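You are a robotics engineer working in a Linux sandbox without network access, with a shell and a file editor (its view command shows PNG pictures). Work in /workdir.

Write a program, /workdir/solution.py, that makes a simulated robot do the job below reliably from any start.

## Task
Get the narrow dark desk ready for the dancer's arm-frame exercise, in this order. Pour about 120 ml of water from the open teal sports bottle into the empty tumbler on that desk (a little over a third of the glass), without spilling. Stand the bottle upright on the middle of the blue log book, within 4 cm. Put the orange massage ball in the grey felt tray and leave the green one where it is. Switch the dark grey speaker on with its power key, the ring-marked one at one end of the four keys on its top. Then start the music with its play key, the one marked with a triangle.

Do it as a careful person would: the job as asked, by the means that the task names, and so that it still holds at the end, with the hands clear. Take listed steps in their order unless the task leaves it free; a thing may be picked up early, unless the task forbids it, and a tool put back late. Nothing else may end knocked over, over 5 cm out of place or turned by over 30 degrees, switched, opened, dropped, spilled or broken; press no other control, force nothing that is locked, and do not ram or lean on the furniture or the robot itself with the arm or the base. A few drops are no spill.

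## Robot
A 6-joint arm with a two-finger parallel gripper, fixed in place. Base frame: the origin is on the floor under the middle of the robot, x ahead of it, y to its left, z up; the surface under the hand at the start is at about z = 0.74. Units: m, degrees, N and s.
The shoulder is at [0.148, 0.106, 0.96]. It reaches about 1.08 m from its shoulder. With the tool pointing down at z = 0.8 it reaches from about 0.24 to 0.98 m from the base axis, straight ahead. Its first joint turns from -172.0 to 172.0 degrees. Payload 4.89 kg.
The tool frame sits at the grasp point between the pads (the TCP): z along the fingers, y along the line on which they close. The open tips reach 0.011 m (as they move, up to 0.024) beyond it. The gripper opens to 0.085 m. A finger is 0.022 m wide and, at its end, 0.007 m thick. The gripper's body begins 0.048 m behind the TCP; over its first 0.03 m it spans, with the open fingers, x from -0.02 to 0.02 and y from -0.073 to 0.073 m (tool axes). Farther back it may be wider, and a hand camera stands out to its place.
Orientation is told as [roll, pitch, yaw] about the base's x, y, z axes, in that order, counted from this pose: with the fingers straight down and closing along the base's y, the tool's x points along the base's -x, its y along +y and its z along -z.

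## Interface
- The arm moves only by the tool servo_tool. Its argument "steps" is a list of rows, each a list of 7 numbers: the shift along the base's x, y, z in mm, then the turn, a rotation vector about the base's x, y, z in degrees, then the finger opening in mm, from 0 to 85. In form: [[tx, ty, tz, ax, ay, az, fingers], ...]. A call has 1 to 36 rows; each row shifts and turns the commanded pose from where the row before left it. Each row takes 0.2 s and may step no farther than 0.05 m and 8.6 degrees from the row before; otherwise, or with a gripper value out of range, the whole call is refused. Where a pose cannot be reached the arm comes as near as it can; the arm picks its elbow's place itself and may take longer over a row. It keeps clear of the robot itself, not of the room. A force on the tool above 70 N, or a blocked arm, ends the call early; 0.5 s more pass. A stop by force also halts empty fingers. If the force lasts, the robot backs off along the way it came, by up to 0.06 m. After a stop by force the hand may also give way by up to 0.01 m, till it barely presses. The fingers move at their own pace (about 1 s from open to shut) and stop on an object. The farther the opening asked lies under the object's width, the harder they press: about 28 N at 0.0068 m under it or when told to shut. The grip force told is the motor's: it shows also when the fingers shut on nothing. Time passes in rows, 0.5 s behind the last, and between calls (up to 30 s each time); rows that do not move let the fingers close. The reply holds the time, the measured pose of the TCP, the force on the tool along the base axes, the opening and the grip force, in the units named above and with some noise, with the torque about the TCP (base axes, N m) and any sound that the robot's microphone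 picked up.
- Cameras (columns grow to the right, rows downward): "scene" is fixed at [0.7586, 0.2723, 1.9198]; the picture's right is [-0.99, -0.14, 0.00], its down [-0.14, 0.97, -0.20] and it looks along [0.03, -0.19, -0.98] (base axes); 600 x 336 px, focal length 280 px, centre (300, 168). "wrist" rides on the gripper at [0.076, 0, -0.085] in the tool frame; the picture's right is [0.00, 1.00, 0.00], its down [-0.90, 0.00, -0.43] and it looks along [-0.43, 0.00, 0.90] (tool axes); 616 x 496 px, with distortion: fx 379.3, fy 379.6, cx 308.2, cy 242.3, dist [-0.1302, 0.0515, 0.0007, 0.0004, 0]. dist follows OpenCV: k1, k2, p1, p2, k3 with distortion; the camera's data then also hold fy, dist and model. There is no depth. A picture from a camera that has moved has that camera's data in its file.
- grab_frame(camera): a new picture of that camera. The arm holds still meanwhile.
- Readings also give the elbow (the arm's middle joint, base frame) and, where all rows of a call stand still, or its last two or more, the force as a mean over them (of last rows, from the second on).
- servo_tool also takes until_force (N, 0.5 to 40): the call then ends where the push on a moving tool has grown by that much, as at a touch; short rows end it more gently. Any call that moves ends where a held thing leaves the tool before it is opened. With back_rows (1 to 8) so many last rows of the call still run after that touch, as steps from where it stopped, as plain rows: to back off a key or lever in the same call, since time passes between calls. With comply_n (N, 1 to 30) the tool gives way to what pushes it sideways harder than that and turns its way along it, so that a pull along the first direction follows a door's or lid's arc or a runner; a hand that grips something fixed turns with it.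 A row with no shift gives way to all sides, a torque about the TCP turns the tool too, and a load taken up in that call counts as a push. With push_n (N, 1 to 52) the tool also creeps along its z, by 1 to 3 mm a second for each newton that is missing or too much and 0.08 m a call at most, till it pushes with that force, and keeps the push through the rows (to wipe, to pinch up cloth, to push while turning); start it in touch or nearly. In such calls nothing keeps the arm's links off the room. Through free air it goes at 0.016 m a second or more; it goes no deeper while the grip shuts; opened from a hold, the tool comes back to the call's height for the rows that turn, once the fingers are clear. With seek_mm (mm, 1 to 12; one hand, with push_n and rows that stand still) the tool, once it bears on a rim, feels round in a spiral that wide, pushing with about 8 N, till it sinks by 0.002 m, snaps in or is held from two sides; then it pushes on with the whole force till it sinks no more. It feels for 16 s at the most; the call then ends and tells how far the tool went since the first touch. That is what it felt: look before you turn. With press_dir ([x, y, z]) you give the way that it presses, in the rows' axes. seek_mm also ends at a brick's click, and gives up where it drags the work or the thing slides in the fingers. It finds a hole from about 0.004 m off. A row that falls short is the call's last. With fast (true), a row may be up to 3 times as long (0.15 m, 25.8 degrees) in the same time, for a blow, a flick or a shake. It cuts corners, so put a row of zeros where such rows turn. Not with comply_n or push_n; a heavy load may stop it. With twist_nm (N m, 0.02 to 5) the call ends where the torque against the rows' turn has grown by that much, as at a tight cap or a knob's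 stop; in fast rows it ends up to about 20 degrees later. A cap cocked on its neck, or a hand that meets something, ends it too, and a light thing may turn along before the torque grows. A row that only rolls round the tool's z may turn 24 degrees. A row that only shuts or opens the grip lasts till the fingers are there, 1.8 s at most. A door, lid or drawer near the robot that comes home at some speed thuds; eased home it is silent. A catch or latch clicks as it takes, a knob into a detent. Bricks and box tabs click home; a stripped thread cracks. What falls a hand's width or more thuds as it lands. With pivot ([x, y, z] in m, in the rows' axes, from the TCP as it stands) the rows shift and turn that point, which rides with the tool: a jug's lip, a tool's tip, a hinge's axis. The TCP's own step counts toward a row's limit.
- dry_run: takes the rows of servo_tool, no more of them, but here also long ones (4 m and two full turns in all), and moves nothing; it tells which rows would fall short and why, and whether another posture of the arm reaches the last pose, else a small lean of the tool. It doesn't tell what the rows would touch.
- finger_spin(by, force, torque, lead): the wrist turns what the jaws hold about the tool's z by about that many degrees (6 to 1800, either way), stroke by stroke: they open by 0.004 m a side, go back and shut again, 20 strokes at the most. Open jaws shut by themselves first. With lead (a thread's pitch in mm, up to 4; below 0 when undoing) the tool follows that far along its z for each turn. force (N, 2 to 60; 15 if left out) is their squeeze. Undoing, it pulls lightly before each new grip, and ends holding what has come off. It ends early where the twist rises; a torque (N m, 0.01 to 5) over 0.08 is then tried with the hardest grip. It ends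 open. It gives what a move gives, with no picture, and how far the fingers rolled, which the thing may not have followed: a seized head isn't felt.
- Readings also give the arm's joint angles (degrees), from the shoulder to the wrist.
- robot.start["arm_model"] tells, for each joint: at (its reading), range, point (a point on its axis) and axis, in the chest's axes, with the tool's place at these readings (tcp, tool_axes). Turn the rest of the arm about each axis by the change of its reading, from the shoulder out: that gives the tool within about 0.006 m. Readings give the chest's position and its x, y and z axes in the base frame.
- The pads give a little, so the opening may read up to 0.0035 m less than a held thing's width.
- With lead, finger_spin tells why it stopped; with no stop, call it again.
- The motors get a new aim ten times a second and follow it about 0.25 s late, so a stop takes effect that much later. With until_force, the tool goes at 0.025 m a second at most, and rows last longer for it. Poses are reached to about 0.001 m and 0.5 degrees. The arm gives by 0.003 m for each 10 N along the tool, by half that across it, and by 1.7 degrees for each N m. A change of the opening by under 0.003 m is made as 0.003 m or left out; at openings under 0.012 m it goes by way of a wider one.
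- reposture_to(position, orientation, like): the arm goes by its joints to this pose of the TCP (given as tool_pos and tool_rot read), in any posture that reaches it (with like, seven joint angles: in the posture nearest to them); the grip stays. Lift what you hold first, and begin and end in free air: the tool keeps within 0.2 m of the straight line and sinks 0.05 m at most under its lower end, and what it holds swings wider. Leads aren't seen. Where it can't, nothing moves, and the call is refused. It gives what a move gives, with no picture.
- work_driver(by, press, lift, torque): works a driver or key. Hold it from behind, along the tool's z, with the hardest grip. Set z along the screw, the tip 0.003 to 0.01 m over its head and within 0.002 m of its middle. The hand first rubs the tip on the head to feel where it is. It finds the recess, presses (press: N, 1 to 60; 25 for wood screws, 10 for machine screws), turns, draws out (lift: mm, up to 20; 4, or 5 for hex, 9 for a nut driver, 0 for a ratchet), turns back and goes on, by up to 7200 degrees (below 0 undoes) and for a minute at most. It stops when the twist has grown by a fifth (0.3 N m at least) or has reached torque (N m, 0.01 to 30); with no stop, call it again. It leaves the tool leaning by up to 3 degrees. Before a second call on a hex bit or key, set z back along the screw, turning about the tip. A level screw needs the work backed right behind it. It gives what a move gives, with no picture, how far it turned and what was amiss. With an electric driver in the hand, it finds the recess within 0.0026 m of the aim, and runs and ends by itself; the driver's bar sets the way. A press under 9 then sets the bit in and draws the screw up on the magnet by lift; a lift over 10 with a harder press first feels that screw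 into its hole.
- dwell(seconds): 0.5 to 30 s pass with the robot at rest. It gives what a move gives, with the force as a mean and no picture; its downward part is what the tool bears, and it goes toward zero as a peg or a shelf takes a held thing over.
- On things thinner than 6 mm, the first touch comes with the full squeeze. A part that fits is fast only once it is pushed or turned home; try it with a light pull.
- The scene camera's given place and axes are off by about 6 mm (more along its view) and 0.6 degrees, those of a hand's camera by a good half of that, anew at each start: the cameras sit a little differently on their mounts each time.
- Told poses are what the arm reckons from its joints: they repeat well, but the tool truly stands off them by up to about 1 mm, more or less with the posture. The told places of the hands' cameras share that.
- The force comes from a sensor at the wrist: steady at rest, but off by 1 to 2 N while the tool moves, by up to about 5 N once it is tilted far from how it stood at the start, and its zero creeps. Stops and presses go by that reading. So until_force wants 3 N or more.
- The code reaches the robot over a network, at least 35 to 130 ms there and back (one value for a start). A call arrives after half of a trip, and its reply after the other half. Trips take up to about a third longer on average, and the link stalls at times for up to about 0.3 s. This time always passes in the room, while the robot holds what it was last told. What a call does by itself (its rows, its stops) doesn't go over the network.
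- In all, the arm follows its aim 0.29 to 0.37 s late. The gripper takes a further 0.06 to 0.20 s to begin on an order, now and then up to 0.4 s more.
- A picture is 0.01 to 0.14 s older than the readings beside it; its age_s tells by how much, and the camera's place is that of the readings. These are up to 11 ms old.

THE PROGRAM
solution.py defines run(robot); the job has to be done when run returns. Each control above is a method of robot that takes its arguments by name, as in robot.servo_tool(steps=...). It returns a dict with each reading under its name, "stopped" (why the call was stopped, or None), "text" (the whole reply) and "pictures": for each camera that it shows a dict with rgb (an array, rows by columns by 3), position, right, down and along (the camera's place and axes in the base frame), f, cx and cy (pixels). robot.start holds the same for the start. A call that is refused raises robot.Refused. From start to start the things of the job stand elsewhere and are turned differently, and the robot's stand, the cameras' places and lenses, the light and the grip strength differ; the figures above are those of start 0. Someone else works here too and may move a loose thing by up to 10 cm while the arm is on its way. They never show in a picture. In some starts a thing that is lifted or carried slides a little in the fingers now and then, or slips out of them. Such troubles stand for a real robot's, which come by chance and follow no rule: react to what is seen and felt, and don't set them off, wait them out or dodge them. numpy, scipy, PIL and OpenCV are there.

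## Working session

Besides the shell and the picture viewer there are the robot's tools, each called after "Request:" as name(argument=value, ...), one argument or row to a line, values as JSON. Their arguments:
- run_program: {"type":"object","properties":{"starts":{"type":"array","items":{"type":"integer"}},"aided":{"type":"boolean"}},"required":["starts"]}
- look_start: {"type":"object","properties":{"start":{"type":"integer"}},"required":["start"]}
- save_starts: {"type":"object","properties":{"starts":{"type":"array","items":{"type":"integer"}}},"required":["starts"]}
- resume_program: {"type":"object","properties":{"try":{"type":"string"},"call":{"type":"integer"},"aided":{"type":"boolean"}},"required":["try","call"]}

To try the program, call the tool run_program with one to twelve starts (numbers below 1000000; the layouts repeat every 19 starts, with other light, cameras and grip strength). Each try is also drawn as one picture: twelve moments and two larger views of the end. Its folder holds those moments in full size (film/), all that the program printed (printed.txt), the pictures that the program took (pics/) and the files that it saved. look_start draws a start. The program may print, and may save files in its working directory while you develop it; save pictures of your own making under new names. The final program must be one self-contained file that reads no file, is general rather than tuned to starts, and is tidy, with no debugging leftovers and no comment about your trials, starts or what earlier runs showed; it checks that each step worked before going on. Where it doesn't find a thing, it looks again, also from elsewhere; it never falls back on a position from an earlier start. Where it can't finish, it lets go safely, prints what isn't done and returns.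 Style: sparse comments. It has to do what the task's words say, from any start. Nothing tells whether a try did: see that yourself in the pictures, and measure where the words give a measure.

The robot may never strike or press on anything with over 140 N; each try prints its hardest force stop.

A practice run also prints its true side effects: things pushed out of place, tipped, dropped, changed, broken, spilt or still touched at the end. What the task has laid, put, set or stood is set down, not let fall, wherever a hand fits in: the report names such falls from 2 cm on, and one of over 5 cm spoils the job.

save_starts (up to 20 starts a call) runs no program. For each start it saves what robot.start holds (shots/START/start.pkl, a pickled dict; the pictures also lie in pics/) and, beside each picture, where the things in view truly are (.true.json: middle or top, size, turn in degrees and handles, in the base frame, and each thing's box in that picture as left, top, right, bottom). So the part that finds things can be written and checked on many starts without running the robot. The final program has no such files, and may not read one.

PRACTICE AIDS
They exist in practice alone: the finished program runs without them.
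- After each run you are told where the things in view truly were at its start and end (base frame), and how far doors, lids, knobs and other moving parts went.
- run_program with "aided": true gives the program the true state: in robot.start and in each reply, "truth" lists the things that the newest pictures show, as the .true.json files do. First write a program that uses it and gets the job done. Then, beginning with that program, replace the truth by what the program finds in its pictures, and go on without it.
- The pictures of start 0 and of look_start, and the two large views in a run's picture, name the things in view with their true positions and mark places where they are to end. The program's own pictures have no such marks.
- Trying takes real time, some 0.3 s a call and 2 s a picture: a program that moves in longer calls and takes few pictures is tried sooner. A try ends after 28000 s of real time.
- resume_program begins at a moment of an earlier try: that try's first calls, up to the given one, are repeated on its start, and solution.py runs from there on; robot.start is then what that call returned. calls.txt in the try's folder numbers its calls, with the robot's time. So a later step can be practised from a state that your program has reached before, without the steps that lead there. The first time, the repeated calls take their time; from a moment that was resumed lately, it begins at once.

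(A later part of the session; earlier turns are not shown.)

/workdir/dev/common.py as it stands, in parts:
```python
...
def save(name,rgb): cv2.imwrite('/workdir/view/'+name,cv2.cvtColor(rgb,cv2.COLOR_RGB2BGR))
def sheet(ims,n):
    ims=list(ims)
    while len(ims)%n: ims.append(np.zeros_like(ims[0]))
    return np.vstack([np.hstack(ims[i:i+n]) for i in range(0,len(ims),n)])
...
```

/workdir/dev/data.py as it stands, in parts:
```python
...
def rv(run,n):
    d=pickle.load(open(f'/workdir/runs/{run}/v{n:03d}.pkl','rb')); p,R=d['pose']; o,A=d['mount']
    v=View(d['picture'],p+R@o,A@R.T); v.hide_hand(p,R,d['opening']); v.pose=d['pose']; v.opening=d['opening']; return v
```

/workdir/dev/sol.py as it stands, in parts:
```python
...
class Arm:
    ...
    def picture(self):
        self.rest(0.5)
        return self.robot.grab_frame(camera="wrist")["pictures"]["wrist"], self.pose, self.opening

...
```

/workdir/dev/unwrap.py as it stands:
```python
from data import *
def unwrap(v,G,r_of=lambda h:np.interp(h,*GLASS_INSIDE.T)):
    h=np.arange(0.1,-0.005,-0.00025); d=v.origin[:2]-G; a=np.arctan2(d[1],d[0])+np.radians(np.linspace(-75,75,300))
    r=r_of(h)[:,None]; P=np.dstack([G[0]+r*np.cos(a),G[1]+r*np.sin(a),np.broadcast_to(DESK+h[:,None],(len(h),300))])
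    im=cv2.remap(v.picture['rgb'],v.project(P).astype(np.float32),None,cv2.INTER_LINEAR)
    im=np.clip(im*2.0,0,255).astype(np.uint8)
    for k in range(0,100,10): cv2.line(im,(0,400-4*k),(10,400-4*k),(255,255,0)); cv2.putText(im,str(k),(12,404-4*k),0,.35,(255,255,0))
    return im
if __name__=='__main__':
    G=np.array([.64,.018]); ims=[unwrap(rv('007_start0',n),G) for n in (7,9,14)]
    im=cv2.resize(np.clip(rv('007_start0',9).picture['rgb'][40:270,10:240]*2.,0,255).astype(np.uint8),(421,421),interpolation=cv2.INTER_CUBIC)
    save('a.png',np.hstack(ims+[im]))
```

```bash
cd /workdir/dev; cat parts/60_job.py; cat build.sh dbg.py dbg2.py
```

```text
# ---------------------------------------------------------------- the job

THINGS = ("speaker", "bottle", "orange ball", "green ball", "book", "tray", "tumbler")
GENTLY = {"step": 0.022, "swing": 4.5}


class Job:
    def __init__(self, robot):
        self.arm, self.room = Arm(robot), Room()
        self.first = robot.start["pictures"]["wrist"], self.arm.pose
        self.things = self.room.things
        self.held = None
        self.hold = None
        self.base = DESK
        self.taken_from = None
        self.poured = 0.0

    # -- looking

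    def notice(self, name, views, near=True):
        """Update the thing's place; False where the views do not show it."""
        desk, guess = self.room.desk, self.things.get(name) if near else None
        if name == "bottle":
            place = find_bottle(views, desk, self.base)
        elif name.endswith("ball"):
            place = find_ball(views, name, desk)
        elif name == "speaker":
            place = find_keys(views, desk, None if guess is None else guess.mean(0))
        else:
            for view in views:
                for key in self.things.get("speaker", ()):
                    view.hide([(0, 0.048), (KEY_TOP - DESK, 0.048)], at(key, DESK))
                if "bottle" in self.things:
                    view.hide(BOTTLE, at(self.things["bottle"], self.base))
            if name == "tumbler":
                (score, place), least = find_glass(views, desk, guess), 0.6
            elif name == "book":
                (score, place), least = find_box(views, desk, BOOK, 0.002, lambda v: v.colour("book"), guess), 0.68
            else:
                (score, place), least = find_box(views, desk, TRAY, 0.02, greyish, guess), 1.1
            place = place if score > least else None
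        if place is not None:
            self.things[name] = place
        return place is not None

    def survey(self):
        arm, shots = self.arm, []
        arm.change_posture(False)
        missing = list(THINGS)
        self.things.clear()
        for spots in ([(.53, -.3, 1.25), (.53, .05, 1.25), (.53, .4, 1.25)],
                      [(.58, .5, 1.12), (.66, .2, 1.12), (.66, -.1, 1.12), (.6, -.4, 1.12)],
                      [(.4, -.4, 1.12), (.42, -.1, 1.12), (.42, .2, 1.12), (.4, .5, 1.12)]):
            for spot in sorted(spots, key=lambda s: s[1], reverse=bool(arm.aim[0][1] > 0.05)):
                self.travel(from_above(np.array(spot), 0))
                shots.append(arm.picture())
            if arm.mount is None or not arm.calibrated:
                picture, pose = self.first
                arm.mount, arm.calibrated = calibrate(picture, *pose, [picture["rgb"]] + [s[0]["rgb"] for s in shots])
            views = [arm.view(*shot) for shot in shots]
            self.room.desk = self.room.desk or find_desk(views)
            if self.room.desk and arm.calibrated:
                missing = [name for name in missing if not self.notice(name, views, near=False)]
                if not missing:
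                    break
        if not self.room.desk:
            raise GiveUp("the desk was not found")

    def place_of(self, name):
        if name not in self.things:
            raise Retry(f"the {name} was not found")
        return self.things[name]

    # -- moving

    def travel(self, goal, **pace):
        """Up, across and down to the goal."""
        arm, ways = self.arm, []
        for height in (TRAVEL, TRAVEL + 0.06, TRAVEL + 0.12):
            up, over = [self.raised(pose, height) for pose in (arm.aim, goal)]
            across = [up, *around(up, over)]
            if not self.room.desk:
                return arm.move(*across, goal, **pace)
            ways.append((self.room.margin(across, arm.flipped, self.hold), 0.1 * height, across))
        arm.move(*best_of(ways, -0.01, 0.025), goal, **pace)

    def raised(self, pose, height):
        position, axes = pose
        if position[2] >= height:
            return pose
        if self.arm.flipped:
            return at(position, height), axes
        return from_above(at(position, height), np.degrees(np.arctan2(-axes[0, 1], axes[1, 1])))

    # -- the bottle

    def look_holding(self):
        """A view past the held bottle; it also tells how the bottle sits in the fingers."""
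        view, (position, axes) = self.arm.look(), self.arm.pose
        hold = find_hold(view, position, axes, self.first_hold)
        if hold is None:
            raise Retry("the bottle does not sit right in the fingers")
        self.hold = hold
        view.hide(BOTTLE, position + axes @ hold[0], axes @ hold[1], 0.003)
        return view

    def weigh(self, times=2):
        """The upward force, averaged over stops from above and from below."""
        forces = []
        for way in (1, -1) * times:
            self.arm.shift(0.008 * way * Z)
            forces.append(self.arm.rest(0.5))
        return np.mean(forces)

    def take_bottle(self):
        arm, heading, stage = self.arm, None, 0
        self.place_of("bottle")
        arm.change_posture(True)
        for _ in range(7):
            aimed = self.things["bottle"]
            heading, way = plan_bottle_grasp(self.room, self.base, heading)
            if stage == 0:
                self.travel(way[0])
            else:
                arm.move(way[1], step=0.025)
                self.bare = self.weigh()
            views = [arm.look()]
            if not self.notice("bottle", views):
                raise Retry("the bottle is not where it was")
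            self.notice("tumbler", views)
            stage = stage + 1 if apart(aimed, self.things["bottle"]) < (0.03, 0.012)[stage] else 0
            if stage == 2:
                break
        else:
            raise Retry("the bottle does not stay put")
        foot = at(self.things["bottle"], self.base)
        arm.move((foot + GRIP_HEIGHT * Z, way[2][1]), step=0.02)
        view, (position, axes) = arm.look(), arm.pose
        hold = axes.T @ (foot - position), axes.T @ turn(Z, heading)
        seen = find_hold(view, position, axes, hold, standing=True)
        if seen is None or np.linalg.norm(seen[0] - hold[0]) > 0.007:
            raise Retry("the bottle is not between the fingers")
        arm.grip(0)
        if not 0.06 < arm.opening < 0.078:
            raise Retry("the fingers missed the bottle")
        del self.things["bottle"]
        self.held, self.taken_from, arm.gripping = "bottle", foot, True
        self.hold = self.first_hold = (seen[0] * [1, 0, 1], hold[1])
        arm.shift(0.045 * Z, step=0.015)
        self.lifted = arm.aim
        self.look_holding()

    def peek(self, name, height, distance, dips=(25, 35)):
        """Look for the thing past the held bottle, and round about if it is not there."""
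        offsets = [(0, 0), (0, .08), (0, -.08), (.08, 0), (-.08, 0)]
        for _ in range(8):
            target = at(self.place_of(name)[:2] + offsets[0], DESK + height)
            self.travel(plan_peek(self.room, self.hold, self.arm.mount[0], target, distance, dips, self.arm.aim[1]), **GENTLY)
            view = self.look_holding()
            if not self.notice(name, [view]):
                offsets.pop(0)
                if not offsets:
                    break
            elif apart(self.things[name], target) < 0.025:
                return view
            else:
                offsets.insert(0, (0, 0))
        raise Retry(f"the {name} is not where it was")

    def tilt(self):
        return float(np.degrees(np.arccos((self.arm.pose[1] @ self.hold[1])[2, 2])))

    def over_glass(self):
        """False where the tumbler's rim ought to be in sight and is not."""
        view, glass = self.look_holding(), self.things["tumbler"]
        share = sample(view.clear, view.project(circle(*GLASS[-1, ::-1]) + at(glass, DESK)), 0).mean()
        score, place = find_glass([view], self.room.desk, glass, 0.07)
        print("RIM", round(share, 2), round(score, 2), round(apart(place, glass), 4))
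        return share < 0.4 or (score > 0.3 and apart(place, glass) < 0.012)

    def tip_in(self, content, doubt):
        """Tilt in small steps until the wanted amount is out; gives what the bottle keeps."""
        arm = self.arm

        def tipped(tilt):
            return pouring_pose(self.hold, self.things["tumbler"], heading, side, tilt, floor)
        keep = content + 10 + 2 * doubt
        first = tilt_for(keep + 20)
        for _ in range(4):
            self.peek("tumbler", 0.05, 0.34)
            if -self.hold[0] @ self.hold[1][:, 2] > GRIP_HEIGHT + 0.018:
                raise Retry("the bottle has slid down in the fingers")
            heading, side, floor = plan_pour(self.room, self.hold, arm.aim[1])
            self.travel(tipped(35), **GENTLY)
            ready = min(first, 62)
            arm.move(*map(tipped, np.linspace(35, ready, 6)), step=0.012, swing=2.5)
            if self.over_glass():
                break
            arm.move(*map(tipped, np.linspace(ready, 35, 6)), **GENTLY)
        else:
            raise Retry("the tumbler is not under the bottle's mouth")
        arm.move(*map(tipped, np.linspace(ready, first, 6)), step=0.008, swing=1.5)
        before, kept, tails, forces = self.poured, [], [], []
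        while self.poured < WANTED_ML - 7 and keep > 20:
            self.over_glass()
            arm.send([tipped(tilt_for(keep))])
            early = arm.rest(0.5)
            arm.rest(1.0)
            forces.append(arm.rest(1.5))
            tails.append(forces[-1] - early)
            kept.append(retained(self.tilt()))
            volume = first_volume(content, doubt, kept, np.array(tails), np.array(forces))
            self.poured = before + max(volume - min(kept), 0)
            print("STEP", round(self.tilt(), 2), round(kept[-1]), round(tails[-1], 3), round(forces[-1], 2), round(volume), round(content))
            keep -= min(22, WANTED_ML - self.poured)
        arm.rest(1.5)
        arm.move(*map(tipped, np.linspace(self.tilt(), 35, 10)), step=0.015, swing=3.5)
        return min(kept, default=content)

    def weigh_water(self):
        if self.arm.aim is not self.lifted:
            self.travel((self.lifted[0] + 0.08 * Z, self.lifted[1]), **GENTLY)
        return (self.bare - self.weigh() - EMPTY_BOTTLE_N) / NEWTON_PER_ML

    def pour(self):
        self.place_of("tumbler")
        if self.held != "bottle":
            self.take_bottle()
        content, doubt = self.weigh_water(), 30
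        total = content + self.poured
        for _ in range(3):
            if self.poured < WANTED_ML - 15:
                content, doubt = self.tip_in(content, doubt), 8
            seen = find_water(self.peek("tumbler", 0.045, 0.25, (15, 25)), self.things["tumbler"])
            print("POURED", round(self.poured), "seen", seen, "total", round(total))
            if seen is not None and seen > WANTED_ML - 15:
                return
            lost = total - self.weigh_water()
            print("LOST", lost)
            if seen is not None and abs(seen - lost) < 45:
                self.poured = seen
            elif lost < WANTED_ML - 50:
                self.poured, content, doubt = max(lost, 0), total - lost, 30
            elif self.poured > WANTED_ML - 15:
                return
        raise GiveUp("too little water came out")

    def set_bottle_down(self, foot):
        arm = self.arm
        heading = plan_set_down(self.room, self.hold, foot)
        self.travel(holding_pose(self.hold, np.zeros(3), foot + 0.04 * Z, heading), **GENTLY)
        self.look_holding()
        arm.move(holding_pose(self.hold, np.zeros(3), foot + 0.014 * Z, heading), step=0.01)
        if not arm.touch(0.03, 3.5):
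            raise Retry("the bottle did not touch down")
        arm.grip(85)
        self.held, self.hold, self.base = None, None, foot[2]
        self.things["bottle"] = foot[:2]
        arm.move(*leaving(*arm.aim), step=0.025)

    def stand_bottle(self):
        self.place_of("book")
        if self.held != "bottle":
            self.take_bottle()
        self.peek("book", 0, 0.43)
        self.set_bottle_down(at(self.things["book"], DESK + BOOK[2]))
        position, axes = self.arm.aim
        self.arm.move((position + 0.03 * Z, level(np.degrees(np.arctan2(axes[1, 2], axes[0, 2])), 30)))
        view = self.arm.look()
        if not self.notice("bottle", [view]):
            raise Retry("the bottle does not stand where it was put")
        if not self.notice("book", [view]) or apart(self.things["bottle"], self.things["book"]) > 0.025:
            raise Retry("the bottle is not on the middle of the book")

    # -- the ball

    def take_ball(self):
        arm, name = self.arm, "orange ball"
        self.place_of(name)
        arm.change_posture(False)
        yaw, stage = None, 0
        for _ in range(9):
            aimed = self.things[name]
            grasp = at(aimed, DESK + BALL_R + 0.004)
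            yaw = plan_yaw(self.room, grasp, [name], YAWS, yaw)
            pose = from_above(grasp + (0.2, 0.07, 0)[stage] * Z, yaw)
            if stage == 0:
                self.travel(pose)
            else:
                arm.move(pose, step=0.03)
            views = [arm.look()]
            if not self.notice(name, views):
                raise Retry("the orange ball is not where it was")
            self.notice("green ball", views)
            off = apart(aimed, self.things[name])
            if stage == 2 and off < 0.006:
                break
            if off > (0.04, 0.015, 0.008)[stage]:
                stage = 0
            else:
                stage = min(stage + 1, 2)
        else:
            raise Retry("the hand did not get round the ball")
        arm.grip(0)
        if not 0.048 < arm.opening < 0.07:
            raise Retry("the fingers missed the ball")
        self.taken_from = at(self.things.pop(name), DESK)
        self.held, arm.gripping = name, True

    def set_ball_down(self, spot):
        arm = self.arm
        centre = spot + BALL_R * Z
        yaw = plan_yaw(self.room, centre, ["tray"], YAWS)
        self.travel(from_above(centre + 0.025 * Z, yaw))
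        if not arm.touch(0.04, 3.5):
            raise Retry("the ball did not touch down")
        arm.shift(0.001 * Z)
        arm.grip(85)
        self.held = None
        arm.move(from_above(centre + 0.16 * Z, yaw), step=0.03)

    def stow_ball(self):
        arm = self.arm
        self.place_of("tray")
        if self.held != "orange ball":
            self.take_ball()
        for _ in range(3):
            aimed = self.things["tray"]
            self.travel(from_above(at(aimed[:2] - (0.06, 0), TRAVEL), 0))
            view = arm.look()
            view.clear[cv2.dilate(view.colour("orange ball"), np.ones((9, 9))) > 0] = 0
            if not self.notice("tray", [view]):
                raise Retry("the tray is not where it was")
            if apart(aimed, self.things["tray"]) < 0.03:
                break
        self.set_ball_down(at(self.things["tray"], DESK + 0.006))
        if not self.notice("orange ball", [arm.look()]) or apart(self.things["orange ball"], self.things["tray"]) > 0.055:
            raise Retry("the ball is not in the tray")

    # -- the speaker

    def look_at_keys(self):
        """The keys from the power key on, with the view that shows them."""
        middle = self.place_of("speaker").mean(0)
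        for offset, height, yaw in (((0, 0), .075, -20), ((-.02, 0), .1, 0), ((0, .02), .06, -35), ((-.03, -.02), .075, 0)):
            pose = from_above(at(middle + offset, KEY_TOP + height), yaw)
            if apart(pose[0], self.arm.aim[0]) < 0.12 and not self.arm.flipped:
                self.arm.move(pose)
            else:
                self.travel(pose)
            view = self.arm.look()
            if self.notice("speaker", [view]):
                keys = power_first(view, self.things["speaker"])
                if keys is not None:
                    return keys, view
        raise Retry("the speaker's keys could not be told apart")

    def press(self, index):
        arm, clicked = self.arm, False
        arm.change_posture(False)
        for force in (5, 7, 10, None):
            keys, view = self.look_at_keys()
            if lamp_lit(view, keys, index):
                return
            if clicked or force is None:
                break
            key = at(keys[index], KEY_TOP)
            yaw = plan_yaw(self.room, key + 0.02 * Z, ["speaker"], YAWS, opening=0)
            axes = from_above(key + 0.025 * Z, yaw)[1]
            arm.grip(0)
            arm.move((key + 0.025 * Z - SHUT_TIPS * axes[:, 2], axes), (key + 0.007 * Z - SHUT_TIPS * axes[:, 2], axes), step=0.02)
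            arm.touch(0.014, force)
            clicked = "click" in str(arm.reading.get("heard"))
            arm.shift(0.04 * Z, step=0.02)
            arm.grip(85)
        raise Retry("the key's lamp did not light")

    # -- when something goes wrong

    def recover(self):
        arm = self.arm
        if self.held and arm.opening > 0.035:
            if self.held == "bottle":
                self.set_bottle_down(self.taken_from)
            else:
                self.set_ball_down(self.taken_from)
        self.held = self.hold = None
        arm.grip(85)
        if arm.flipped and arm.aim[0][2] < TRAVEL:
            arm.move(*leaving(*arm.aim), step=0.025)
        arm.move(self.raised(arm.aim, TRAVEL))

    def attempt(self, step):
        for again in range(5):
            try:
                if again:
                    self.recover()
                if again or not self.things:
                    self.survey()
                step()
                return True
            except (Retry, self.arm.robot.Refused) as trouble:
                print("Trying again:", trouble)
            except GiveUp as trouble:
                print("Giving up:", trouble)
                break
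        return False


def run(robot):
    job = Job(robot)
    steps = [(job.pour, "pour the water"), (job.stand_bottle, "stand the bottle on the log book"),
             (job.stow_ball, "put the orange ball in the tray"), (lambda: job.press(0), "switch the speaker on"),
             (lambda: job.press(1), "start the music")]
    while steps and job.attempt(steps[0][0]):
        steps.pop(0)
    try:
        job.recover()
    except (Retry, robot.Refused) as trouble:
        print("The hand could not be cleared:", trouble)
    print("Not done: " + ", ".join(words for _, words in steps) if steps else "Done.")
#!/bin/bash
cd /workdir/dev; cat parts/*.py > sol.py; if [ -n "$1" ]; then cat sol.py $1 > ../solution.py; else cp sol.py ../solution.py; fi


# ---- development wrapper
import pickle, traceback, time as _time
np.set_printoptions(precision=4, suppress=True, linewidth=200)
_n = [0]
import builtins, re as _re
def print(*a):
    line = ' '.join(str(k) for k in a)
    with open('log.txt', 'a') as f: f.write(line + '\n')
    if _re.match('POURED|LOST|Trying|Giving|Done|Not done|The hand|MOVED', line): builtins.print(line[:200])
def _wrap(cls, name, show):
    f = getattr(cls, name)
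    def g(self, *a, **k):
        r = f(self, *a, **k); show(self, a, r); return r
    setattr(cls, name, g)
def _view(self, a, r):
    _n[0] += 1
    pickle.dump(dict(picture=a[0], pose=a[1], opening=a[2], mount=self.mount, time=self.reading['time']), open(f'v{_n[0]:03d}.pkl', 'wb'))
    r.n = _n[0]
_wrap(Arm, 'view', _view)
_wrap(Job, 'notice', lambda s, a, r: print(f"t={s.arm.reading['time']} v{[v.n for v in a[1]]} {a[0]}", r, np.ravel(s.things.get(a[0]))[:8] if r else ''))
_wrap(Job, 'look_holding', lambda s, a, r: print(f"  hold v{r.n}", s.hold[0], (s.hold[1] @ Z).round(3), s.arm.opening))
_wrap(Job, 'weigh', lambda s, a, r: print(f"  weigh {r:.3f} t={s.arm.reading['time']}"))
_wrap(Arm, 'touch', lambda s, a, r: print(f"  touch {r} {s.pose[0]} {s.reading['ft_force']} heard={s.reading.get('heard')}"))
_wrap(Arm, 'grip', lambda s, a, r: print(f"  grip {a} {s.opening} {s.reading['grasp_force']}"))
def _spy(name):
    f = globals()[name]
    def g(*a, **k):
        r = f(*a, **k); print("   ", name, (round(r[0], 2), r[1]) if name in ("find_glass", "find_box") else r); return r
    globals()[name] = g
for _k in ('find_glass', 'find_box', 'plan_pour', 'plan_set_down', 'plan_yaw', 'lamp_lit'): _spy(_k)
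_send = Arm.send
def _send2(self, poses, **o):
    try:
        r = _send(self, poses, **o)
    except Retry:
        print('  SEND FAILED', self.reading['text'], poses[-1][0]); raise
    if self.reading.get('heard'): print('  heard', self.reading['heard'], self.reading['time'])
    return r
Arm.send = _send2


# ---- development wrapper
import pickle, traceback, time as _time
np.set_printoptions(precision=4, suppress=True, linewidth=200)
_n = [0]
import builtins, re as _re
def print(*a):
    line = ' '.join(str(k) for k in a)
    with open('log.txt', 'a') as f: f.write(line + '\n')
    if _re.match('POURED|LOST|Trying|Giving|Done|Not done|The hand|MOVED', line): builtins.print(line[:200])
def _wrap(cls, name, show):
    f = getattr(cls, name)
    def g(self, *a, **k):
        r = f(self, *a, **k); show(self, a, r); return r
    setattr(cls, name, g)
def _view(self, a, r):
    _n[0] += 1
    pickle.dump(dict(picture=a[0], pose=a[1], opening=a[2], mount=self.mount, time=self.reading['time']), open(f'v{_n[0]:03d}.pkl', 'wb'))
    r.n = _n[0]
_wrap(Arm, 'view', _view)
_wrap(Job, 'notice', lambda s, a, r: print(f"t={s.arm.reading['time']} v{[v.n for v in a[1]]} {a[0]}", r, np.ravel(s.things.get(a[0]))[:8] if r else ''))
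_wrap(Job, 'look_holding', lambda s, a, r: print(f"  hold v{r.n}", s.hold[0], (s.hold[1] @ Z).round(3), s.arm.opening))
_wrap(Job, 'weigh', lambda s, a, r: print(f"  weigh {r:.3f} t={s.arm.reading['time']}"))
_wrap(Arm, 'touch', lambda s, a, r: print(f"  touch {r} {s.pose[0]} {s.reading['ft_force']} heard={s.reading.get('heard')}"))
_wrap(Arm, 'grip', lambda s, a, r: print(f"  grip {a} {s.opening} {s.reading['grasp_force']}"))
def _spy(name):
    f = globals()[name]
    def g(*a, **k):
        r = f(*a, **k); print("   ", name, (round(r[0], 2), r[1]) if name in ("find_glass", "find_box") else r); return r
    globals()[name] = g
for _k in ('find_glass', 'find_box', 'plan_pour', 'plan_set_down', 'plan_yaw', 'lamp_lit'): _spy(_k)
_send = Arm.send
def _send2(self, poses, **o):
    try:
        r = _send(self, poses, **o)
    except Retry:
        print('  SEND FAILED', self.reading['text'], poses[-1][0]); raise
    if self.reading.get('heard'): print('  heard', self.reading['heard'], self.reading['time'])
    return r
Arm.send = _send2
_weigh = Job.weigh
Job.weigh = lambda self, times=5: _weigh(self, times)
_pour = Job.pour
_ww = Job.weigh_water
def _ww2(self):
    r = _ww(self); self.__dict__.setdefault('_w', []).append(r); return r
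Job.weigh_water = _ww2
def _pour2(self):
    _pour(self); self.weigh_water(); print('LOST cal', round(self._w[0] - self._w[-1]), self._w)
Job.pour = _pour2
```

```bash
cd /workdir/dev; cat show.sh vs.py water.py data.py
```

```text
#!/bin/bash
# usage: show.sh RUN [pattern]
for d in $(ls -dv /workdir/runs/$1_start*); do echo "== $d"; grep -E "${2:-POURED|LOST|Trying|Giving|Done|Not done|FAILED|Traceback|Error|heard [^c]}" $(ls $d/log.txt 2>/dev/null || echo $d/printed.txt) | cut -c1-170; done
import sys,pickle
from common import *
run=sys.argv[1]; ns=[int(k) for k in sys.argv[2].split(',')]
ims=[]
for n in ns:
    im=pickle.load(open(f'/workdir/runs/{run}/v{n:03d}.pkl','rb'))['picture']['rgb'].copy(); cv2.putText(im,str(n),(5,20),0,.7,(255,255,0),2); ims.append(im)
S=sheet(ims,min(3,len(ims)))
if len(sys.argv)>3: S=cv2.resize(S,None,fx=float(sys.argv[3]),fy=float(sys.argv[3]),interpolation=cv2.INTER_AREA)
save('a.png',S)
import sys,re,glob
from unwrap import *
ims=[];top=[]
for d in sorted(glob.glob(f'/workdir/runs/{sys.argv[1]}_start*'),key=lambda d:int(d.split('start')[-1])):
    run=d.split('/')[-1]; L=open(d+('/log.txt' if os.path.exists(d+'/log.txt') else '/printed.txt')).read().split('\n')
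    for i,l in enumerate(L):
        if l.startswith('POURED'):
            m=next(m for m in (re.search(r'v\[(\d+)\] tumbler True \[(.*)\]',k) for k in L[i::-1]) if m)
            v=rv(run,int(m[1])); G=np.array(m[2].split(),float); w=find_water(v,G); print(run,l,w)
            im=unwrap(v,G)[:,50:250].copy(); c=v.project(at(G,DESK+.046)).astype(int)
            P=cv2.copyMakeBorder(v.picture['rgb'],100,100,100,100,0)[c[1]:c[1]+200,c[0]:c[0]+200]; P=np.clip(P*1.6,0,255).astype(np.uint8)
            for k in range(0,100,10): cv2.line(im,(0,400-4*k),(8,400-4*k),(255,255,0)); cv2.putText(im,str(k),(10,404-4*k),0,.35,(255,255,0))
            cv2.putText(P,f"{run.split('start')[1]}: {w and round(w)}",(3,15),0,.5,(255,255,0)); ims.append(np.vstack([P,im[80:]]))
save('a.png',sheet(ims,min(len(ims),8)))
import glob,pickle,numpy as np,cv2,os
os.system('cat /workdir/dev/parts/*.py > /workdir/dev/sol.py')
from sol import *
from common import load,save,sheet
def rpy(r): return Rotation.from_euler('xyz',r,degrees=True).as_matrix()@DOWN
def dataset(s,run='005'):
    d=load(s); fs=sorted(glob.glob(f'/workdir/runs/{run}_start{s}/f*wrist*.pkl')); rs=[pickle.load(open(f,'rb')) for f in fs]
    (o,A),good=calibrate(d['pictures']['wrist'],np.array(d['tool_pos']),rpy(d['tool_rot']),[d['pictures']['wrist']['rgb']]+[r['pictures']['wrist']['rgb'] for r in rs[:3]])
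    assert good
    V={}; T={}
    for f,r in zip(fs,rs):
        p,R=r['pose']; v=View(r['pictures']['wrist'],p+R@o,A@R.T); v.hide_hand(p,R,.0853); V.setdefault(f.split('_')[-1][:-4],[]).append(v)
        for t in r['truth']: T[t['name']+('G' if t['name']=='massage ball' and t['yaw']==180 else '')]=t
    return V,T
def rv(run,n):
    d=pickle.load(open(f'/workdir/runs/{run}/v{n:03d}.pkl','rb')); p,R=d['pose']; o,A=d['mount']
    v=View(d['picture'],p+R@o,A@R.T); v.hide_hand(p,R,d['opening']); v.pose=d['pose']; v.opening=d['opening']; return v
```

```bash
cd /workdir/dev; grep -nE "book|find_box|Trying" ../runs/010_start13/log.txt | head -90; echo; grep -nE "book|find_box|Trying" ../runs/010_start18/log.txt | head -40
```

```text
5:    find_box (1.66, array([ 0.861,  0.325, 88.   ]))
6:t=12.4 v[1, 2, 3] book True [ 0.861  0.325 88.   ]
7:    find_box (1.6, array([ 0.87 , -0.047, 48.   ]))
98:    find_box (1.15, array([ 0.857,  0.277, 88.   ]))
99:t=315.3 v[26] book True [ 0.857  0.277 88.   ]
101:    find_box (1.05, array([ 0.859,  0.325, 88.   ]))
102:t=319.8 v[27] book True [ 0.859  0.325 88.   ]
104:    find_box (1.15, array([ 0.857,  0.279, 88.   ]))
105:t=324.3 v[28] book True [ 0.857  0.279 88.   ]
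107:    find_box (1.07, array([ 0.859,  0.325, 88.   ]))
108:t=328.8 v[29] book True [ 0.859  0.325 88.   ]
110:    find_box (1.15, array([ 0.855,  0.249, 88.   ]))
111:t=333.4 v[30] book True [ 0.855  0.249 88.   ]
113:    find_box (0.76, array([ 0.857,  0.325, 88.   ]))
114:t=338.2 v[31] book True [ 0.857  0.325 88.   ]
116:    find_box (1.16, array([ 0.857,  0.279, 88.   ]))
117:t=343.0 v[32] book True [ 0.857  0.279 88.   ]
119:    find_box (1.08, array([ 0.857,  0.325, 88.   ]))
120:t=347.4 v[33] book True [ 0.857  0.325 88.   ]
121:Trying again: the book is not where it was
131:    find_box (1.65, array([ 0.861,  0.328, 88.   ]))
132:t=385.6 v[35, 36, 37] book True [ 0.861  0.328 88.   ]
133:    find_box (1.62, array([ 0.867, -0.044, 48.   ]))
147:    find_box (1.09, array([ 0.857,  0.296, 88.   ]))
148:t=442.5 v[42] book True [ 0.857  0.296 88.   ]
150:    find_box (1.17, array([ 0.859,  0.326, 88.   ]))
151:t=446.9 v[43] book True [ 0.859  0.326 88.   ]
153:    find_box (1.09, array([ 0.857,  0.296, 88.   ]))
154:t=451.0 v[44] book True [ 0.857  0.296 88.   ]
156:    find_box (1.17, array([ 0.859,  0.326, 88.   ]))
157:t=455.3 v[45] book True [ 0.859  0.326 88.   ]
159:    find_box (1.09, array([ 0.857,  0.286, 88.   ]))
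160:t=459.7 v[46] book True [ 0.857  0.286 88.   ]
162:    find_box (1.08, array([ 0.857,  0.326, 88.   ]))
163:t=464.2 v[47] book True [ 0.857  0.326 88.   ]
165:    find_box (1.09, array([ 0.857,  0.288, 88.   ]))
166:t=469.1 v[48] book True [ 0.857  0.288 88.   ]
168:    find_box (1.11, array([ 0.857,  0.326, 88.   ]))
169:t=473.8 v[49] book True [ 0.857  0.326 88.   ]
170:Trying again: the book is not where it was
180:    find_box (1.64, array([ 0.861,  0.325, 88.   ]))
181:t=514.2 v[51, 52, 53] book True [ 0.861  0.325 88.   ]
182:    find_box (1.61, array([ 0.867, -0.044, 48.   ]))
196:    find_box (1.11, array([ 0.857,  0.277, 88.   ]))
197:t=569.8 v[58] book True [ 0.857  0.277 88.   ]
199:    find_box (1.03, array([ 0.859,  0.325, 88.   ]))
200:t=574.6 v[59] book True [ 0.859  0.325 88.   ]
202:    find_box (1.11, array([ 0.857,  0.285, 88.   ]))
203:t=579.4 v[60] book True [ 0.857  0.285 88.   ]
205:    find_box (1.1, array([ 0.857,  0.325, 88.   ]))
206:t=584.1 v[61] book True [ 0.857  0.325 88.   ]
208:    find_box (1.11, array([ 0.857,  0.293, 88.   ]))
209:t=588.7 v[62] book True [ 0.857  0.293 88.   ]
211:    find_box (1.17, array([ 0.857,  0.325, 88.   ]))
212:t=593.0 v[63] book True [ 0.857  0.325 88.   ]
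214:    find_box (1.11, array([ 0.857,  0.285, 88.   ]))
215:t=597.5 v[64] book True [ 0.857  0.285 88.   ]
217:    find_box (1.11, array([ 0.859,  0.325, 88.   ]))
218:t=601.9 v[65] book True [ 0.859  0.325 88.   ]
219:Trying again: the book is not where it was
229:    find_box (1.65, array([ 0.861,  0.328, 88.   ]))
230:t=642.2 v[67, 68, 69] book True [ 0.861  0.328 88.   ]
231:    find_box (1.61, array([ 0.87 , -0.044, 48.   ]))
245:    find_box (1.12, array([ 0.857,  0.284, 88.   ]))
246:t=698.5 v[74] book True [ 0.857  0.284 88.   ]
248:    find_box (1.12, array([ 0.857,  0.326, 88.   ]))
249:t=702.8 v[75] book True [ 0.857  0.326 88.   ]
251:    find_box (1.12, array([ 0.857,  0.284, 88.   ]))
252:t=707.1 v[76] book True [ 0.857  0.284 88.   ]
254:    find_box (1.11, array([ 0.859,  0.326, 88.   ]))
255:t=711.6 v[77] book True [ 0.859  0.326 88.   ]
257:    find_box (1.12, array([ 0.857,  0.3  , 88.   ]))
258:t=716.0 v[78] book True [ 0.857  0.3   88.   ]
260:    find_box (1.25, array([ 0.859,  0.326, 88.   ]))
261:t=720.2 v[79] book True [ 0.859  0.326 88.   ]
263:    find_box (1.12, array([ 0.857,  0.288, 88.   ]))
264:t=724.5 v[80] book True [ 0.857  0.288 88.   ]
266:    find_box (1.14, array([ 0.857,  0.326, 88.   ]))
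267:t=728.9 v[81] book True [ 0.857  0.326 88.   ]
268:Trying again: the book is not where it was
278:    find_box (1.64, array([ 0.861,  0.325, 88.   ]))
279:t=769.4 v[83, 84, 85] book True [ 0.861  0.325 88.   ]
280:    find_box (1.63, array([ 0.87 , -0.047, 48.   ]))
294:    find_box (1.08, array([ 0.857,  0.287, 88.   ]))
295:t=825.6 v[90] book True [ 0.857  0.287 88.   ]
297:    find_box (1.11, array([ 0.857,  0.325, 88.   ]))
298:t=830.0 v[91] book True [ 0.857  0.325 88.   ]
300:    find_box (1.08, array([ 0.857,  0.293, 88.   ]))
301:t=834.5 v[92] book True [ 0.857  0.293 88.   ]
303:    find_box (1.15, array([ 0.859,  0.325, 88.   ]))

5:    find_box (1.68, array([ 0.807,  0.394, 92.   ]))
6:t=11.4 v[1, 2, 3] book True [ 0.807  0.394 92.   ]
7:    find_box (1.69, array([ 0.672, -0.017, 60.   ]))
83:    find_box (1.28, array([ 0.805,  0.354, 92.   ]))
84:t=232.2 v[23] book True [ 0.805  0.354 92.   ]
86:    find_box (1.29, array([ 0.803,  0.394, 92.   ]))
87:t=236.8 v[24] book True [ 0.803  0.394 92.   ]
89:    find_box (1.29, array([ 0.805,  0.352, 92.   ]))
90:t=241.3 v[25] book True [ 0.805  0.352 92.   ]
92:    find_box (1.27, array([ 0.803,  0.394, 92.   ]))
93:t=245.9 v[26] book True [ 0.803  0.394 92.   ]
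95:    find_box (1.29, array([ 0.805,  0.356, 92.   ]))
96:t=250.3 v[27] book True [ 0.805  0.356 92.   ]
98:    find_box (1.32, array([ 0.803,  0.394, 92.   ]))
99:t=254.7 v[28] book True [ 0.803  0.394 92.   ]
101:    find_box (1.29, array([ 0.805,  0.354, 92.   ]))
102:t=259.2 v[29] book True [ 0.805  0.354 92.   ]
104:    find_box (1.3, array([ 0.803,  0.394, 92.   ]))
105:t=263.8 v[30] book True [ 0.803  0.394 92.   ]
106:Trying again: the book is not where it was
116:    find_box (1.7, array([ 0.804,  0.394, 92.   ]))
117:t=302.7 v[32, 33, 34] book True [ 0.804  0.394 92.   ]
118:    find_box (1.7, array([ 0.672, -0.017, 60.   ]))
132:    find_box (1.72, array([ 0.804,  0.392, 92.   ]))
133:t=359.6 v[39] book True [ 0.804  0.392 92.   ]
139:    find_box (1.64, array([ 0.804,  0.394, 92.   ]))
140:t=379.7 v[41] book True [ 0.804  0.394 92.   ]
151:    find_box (1.7, array([ 0.672, -0.017, 60.   ]))
```

```bash
cd /workdir/dev; python3 vs.py 010_start13 26,27,28,29,30,31 0.7
```

```text
(no output)
```

View /workdir/view/a.png

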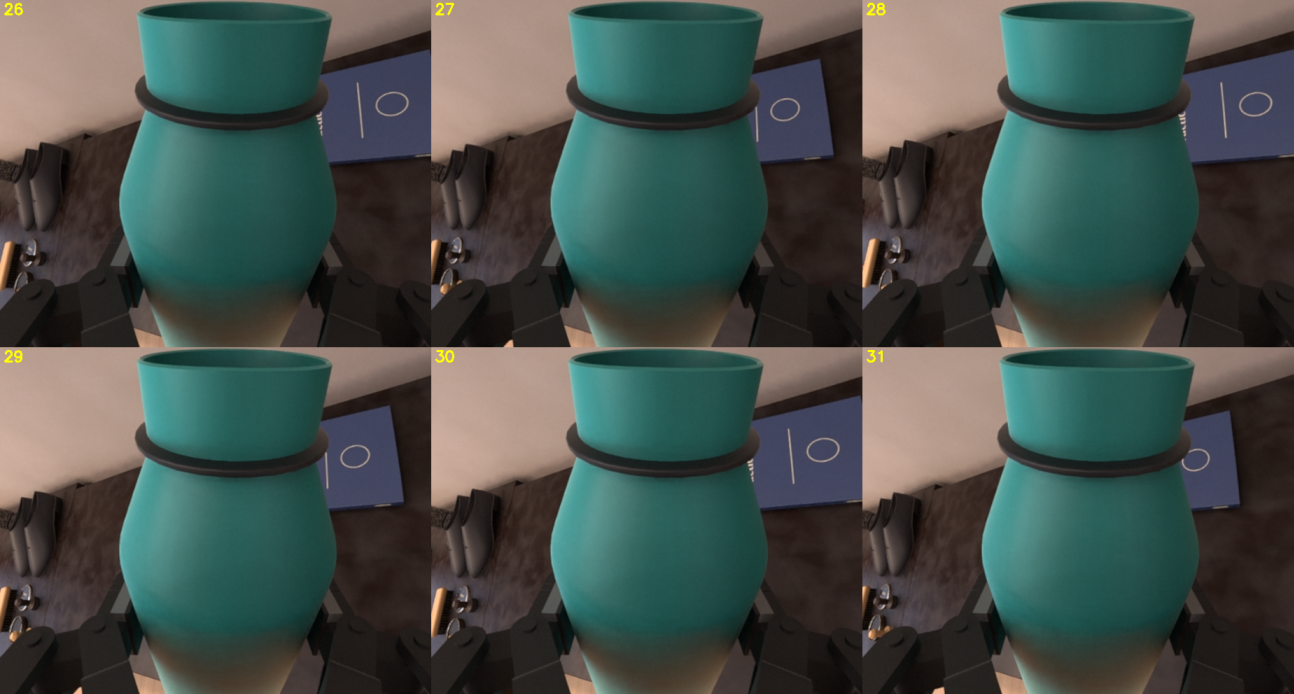

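```bash
cd /workdir; ls shots | tr '\n' ' '; ls runs/010_start13 | grep -v '^v[0-9]' ; ls runs/010_start13/film; cat runs/010_start13/printed.txt | head -20; head -5 runs/010_start13/calls.txt
```

```text
0 1 10 11 12 13 14 15 16 17 18 2 3 4 5 6 7 8 9 calls.txt
film
film.png
log.txt
pics
printed.txt
solution.py
00_0s.png
01_39s.png
02_64s.png
03_106s.png
04_151s.png
05_212s.png
06_268s.png
07_374s.png
08_522s.png
09_686s.png
10_764s.png
11_879s.png
POURED 115 seen 99.82560132679232 total 275
LOST 136.6972477064219
POURED 115 seen None total 275
LOST 130.47910295616714
LOST cal 122 [np.float64(275.33129459734954), np.float64(138.63404689092764), np.float64(144.8521916411824), np.float64(153.31294597349637)]
Trying again: the book is not where it was
Trying again: the book is not where it was
Trying again: the book is not where it was
Trying again: the book is not where it was
Trying again: the book is not where it was
Not done: stand the bottle on the log book, put the orange ball in the tray, switch the speaker on, start the music
1 3.1 s servo_tool
2 4.2 s dwell
3 4.3 s grab_frame
4 7.2 s servo_tool
5 8.3 s dwell
```

```bash
cd /workdir/dev; python3 water.py 010; cat unwrap.py
```

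```text
010_start8 POURED 125 seen 145.28928462915843 total 256 145.28928462915843
010_start9 POURED 122 seen 116.8271132119786 total 275 116.8271132119786
010_start10 POURED 127 seen 129.56937516185968 total 258 129.56937516185968
010_start11 POURED 120 seen 124.08598198165923 total 251 124.08598198165923
010_start12 POURED 119 seen 124.08598198165923 total 262 124.08598198165923
010_start13 POURED 115 seen 99.82560132679232 total 275 99.82560132679232
010_start13 POURED 115 seen None total 275 123.17535716698586
010_start14 POURED 122 seen 135.08651905816458 total 244 135.08651905816458
010_start15 POURED 125 seen 120.44908578983183 total 272 120.44908578983183
010_start16 POURED 123 seen 130.48655254833696 total 248 130.48655254833696
010_start17 POURED 124 seen 125.91003602085013 total 262 125.91003602085013
010_start18 POURED 125 seen 177.55135451490148 total 261 177.55135451490148
from data import *
def unwrap(v,G,r_of=lambda h:np.interp(h,*GLASS_INSIDE.T)):
    h=np.arange(0.1,-0.005,-0.00025); d=v.origin[:2]-G; a=np.arctan2(d[1],d[0])+np.radians(np.linspace(-75,75,300))
    r=r_of(h)[:,None]; P=np.dstack([G[0]+r*np.cos(a),G[1]+r*np.sin(a),np.broadcast_to(DESK+h[:,None],(len(h),300))])
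    im=cv2.remap(v.picture['rgb'],v.project(P).astype(np.float32),None,cv2.INTER_LINEAR)
    im=np.clip(im*2.0,0,255).astype(np.uint8)
    for k in range(0,100,10): cv2.line(im,(0,400-4*k),(10,400-4*k),(255,255,0)); cv2.putText(im,str(k),(12,404-4*k),0,.35,(255,255,0))
    return im
if __name__=='__main__':
    G=np.array([.64,.018]); ims=[unwrap(rv('007_start0',n),G) for n in (7,9,14)]
    im=cv2.resize(np.clip(rv('007_start0',9).picture['rgb'][40:270,10:240]*2.,0,255).astype(np.uint8),(421,421),interpolation=cv2.INTER_CUBIC)
    save('a.png',np.hstack(ims+[im]))
```

View /workdir/view/a.png

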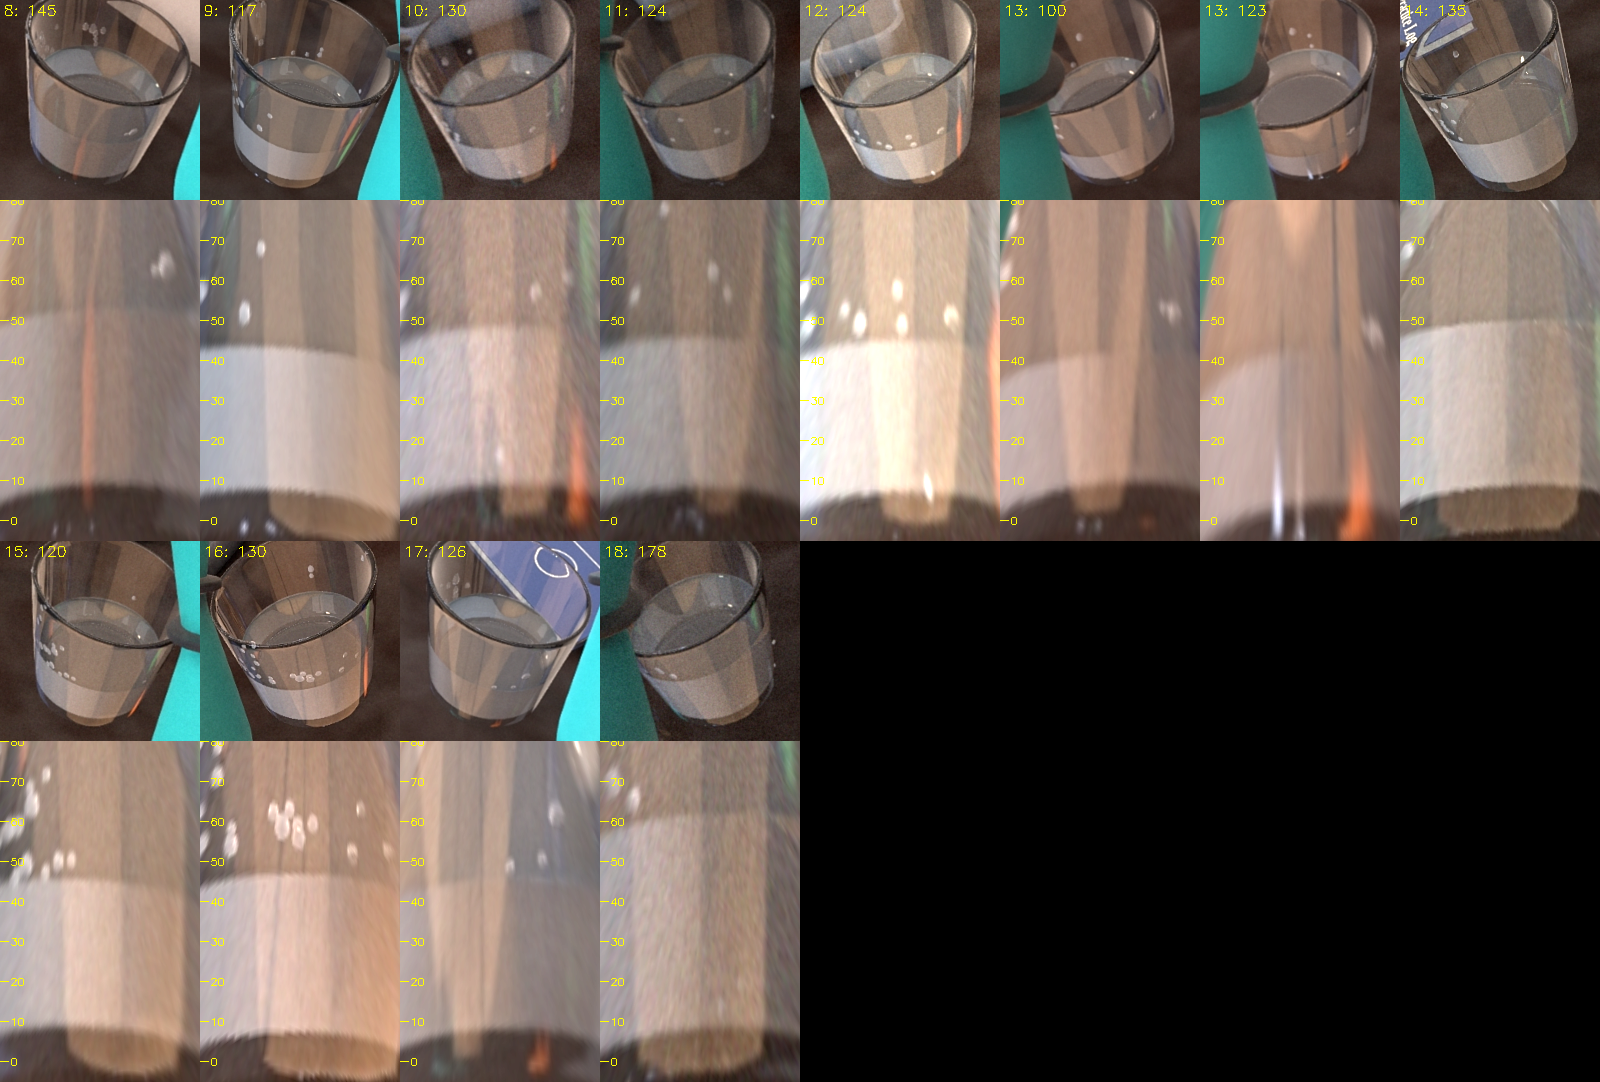

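```bash
cd /workdir/dev; for s in 18 8 14 13; do echo == $s; grep -E "STEP|POURED|LOST|weigh" ../runs/010_start$s/log.txt | head -24; done; grep -E "hold|RIM" ../runs/010_start18/log.txt | head -30
```

```text
== 18
  weigh 5.596 t=51.6
  weigh 1.754 t=83.1
STEP 79.5 329 0.03 1.95 261 261
STEP 80.33 310 0.0 2.08 259 261
STEP 81.18 289 0.03 2.15 258 261
STEP 82.0 270 0.07 2.51 283 261
STEP 83.15 242 0.1 1.48 238 261
STEP 84.07 220 0.11 2.09 243 261
STEP 85.02 197 0.06 1.65 205 261
STEP 85.96 175 0.1 2.17 203 261
STEP 86.98 152 0.19 2.49 203 261
STEP 87.92 131 0.13 2.93 207 261
STEP 88.97 109 0.04 2.86 205 261
STEP 90.02 88 0.13 3.74 213 261
POURED 125 seen 177.55135451490148 total 261
  weigh 3.160 t=226.5
LOST cal 143 [np.float64(261.1620795107034), np.float64(117.83893985728848)]
  weigh 5.230 t=342.8
== 8
  weigh -0.593 t=52.4
  weigh -4.387 t=84.7
STEP 79.33 334 -0.05 -4.16 256 256
STEP 80.43 307 0.04 -4.56 255 256
STEP 81.13 291 0.02 -4.24 253 256
STEP 81.93 271 0.03 -4.21 250 256
STEP 82.93 247 0.07 -4.52 244 256
STEP 83.93 223 0.12 -4.2 251 256
STEP 84.73 204 0.19 -4.15 248 256
STEP 85.63 183 0.1 -4.07 244 256
STEP 86.93 153 0.12 -3.45 245 256
STEP 87.73 136 0.13 -3.54 243 256
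STEP 88.43 120 0.17 -2.87 246 256
POURED 125 seen 145.28928462915843 total 256
  weigh -2.986 t=223.6
LOST cal 143 [np.float64(256.26911314984716), np.float64(113.45565749235473)]
== 14
  weigh -1.918 t=50.3
  weigh -5.593 t=80.9
STEP 80.25 312 -0.01 -4.74 244 244
STEP 81.05 293 -0.02 -5.02 241 244
STEP 81.95 271 0.0 -4.67 238 244
STEP 82.75 251 0.03 -4.69 235 244
STEP 83.54 232 0.07 -4.87 236 244
STEP 84.55 208 0.13 -4.43 244 244
STEP 85.65 183 0.11 -4.13 245 244
STEP 86.65 160 0.17 -3.8 247 244
STEP 87.55 139 0.09 -3.77 247 244
STEP 88.15 126 0.1 -3.46 248 244
POURED 122 seen 135.08651905816458 total 244
  weigh -4.254 t=207.2
LOST cal 136 [np.float64(244.1386340468909), np.float64(107.64525993883791)]
== 13
  weigh -2.191 t=51.1
  weigh -6.172 t=84.5
STEP 79.07 340 0.03 -6.14 275 275
STEP 79.84 321 -0.06 -6.48 272 275
STEP 81.06 292 0.05 -6.59 269 275
STEP 81.86 273 0.06 -6.62 265 275
STEP 82.66 254 0.13 -6.25 280 275
STEP 83.64 230 0.09 -6.0 280 275
STEP 84.45 211 0.18 -5.82 280 275
STEP 85.35 190 0.21 -5.72 279 275
STEP 86.35 166 0.12 -5.1 281 275
POURED 115 seen 99.82560132679232 total 275
  weigh -4.831 t=207.3
LOST 136.6972477064219
STEP 85.15 194 -0.04 -5.49 166 166
STEP 86.23 169 0.01 -5.3 166 166
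STEP 87.23 147 0.06 -5.21 162 166
POURED 115 seen None total 275
  weigh -4.892 t=287.6
LOST 130.47910295616714
  weigh -4.975 t=309.7
LOST cal 122 [np.float64(275.33129459734954), np.float64(138.63404689092764), np.float64(144.8521916411824), np.float64(153.31294597349637)]
  weigh -2.383 t=424.8
  weigh -2.437 t=552.0
  hold v7 [-0.1166  0.      0.0255] [ 0.977 -0.002 -0.214] 0.0691
  hold v8 [-0.1159  0.      0.0271] [ 0.975 -0.002 -0.223] 0.0691
  hold v9 [-0.1164  0.      0.0269] [ 0.975 -0.002 -0.221] 0.0691
RIM 0.33 0.38 0.0028
  hold v10 [-0.1164  0.      0.0266] [ 0.976 -0.002 -0.22 ] 0.0691
RIM 0.39 0.4 0.0041
  hold v11 [-0.1166 -0.      0.026 ] [ 0.976 -0.002 -0.216] 0.0691
RIM 0.36 0.41 0.0032
  hold v12 [-0.1167 -0.      0.0256] [ 0.977 -0.002 -0.214] 0.0691
RIM 0.39 0.42 0.004
  hold v13 [-0.1168  0.      0.0257] [ 0.977 -0.002 -0.215] 0.0691
RIM 0.36 0.41 0.0041
  hold v14 [-0.1167  0.      0.0255] [ 0.977 -0.002 -0.214] 0.0691
RIM 0.39 0.39 0.0032
  hold v15 [-0.1164  0.      0.0267] [ 0.976 -0.002 -0.22 ] 0.0691
RIM 0.36 0.37 0.001
  hold v16 [-0.1169  0.      0.025 ] [ 0.977 -0.002 -0.211] 0.0691
RIM 0.36 0.36 0.0022
  hold v17 [-0.1165 -0.      0.0261] [ 0.976 -0.002 -0.217] 0.0691
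RIM 0.36 0.31 0.0014
  hold v18 [-0.1165  0.      0.026 ] [ 0.976 -0.002 -0.216] 0.0691
RIM 0.36 0.29 0.0022
  hold v19 [-0.1165  0.      0.0262] [ 0.976 -0.002 -0.217] 0.0691
RIM 0.33 0.26 0.0022
  hold v20 [-0.117  -0.      0.0248] [ 0.978 -0.002 -0.21 ] 0.0691
RIM 0.31 0.28 0.0028
  hold v21 [-0.1168  0.      0.0252] [ 0.977 -0.002 -0.213] 0.0691
RIM 0.33 0.29 0.0014
  hold v22 [-0.1153  0.      0.029 ] [ 0.972 -0.002 -0.235] 0.0691
  hold v23 [-0.1172  0.      0.0266] [ 0.973 -0.002 -0.229] 0.0688
```

```bash
cd /workdir/dev; python3 - <<'E'
from data import *
ims=[]
for run,ns in (('010_start18',(13,16,19)),('010_start8',(13,16,19))):
    for n in ns:
        im=np.clip(rv(run,n).picture['rgb']*1.6,0,255).astype(np.uint8); cv2.putText(im,f'{run} {n}',(5,20),0,.6,(255,255,0),2); ims.append(im)
save('a.png',cv2.resize(sheet(ims,3),None,fx=.8,fy=.8,interpolation=cv2.INTER_AREA))
E
```

```text
(no output)
```

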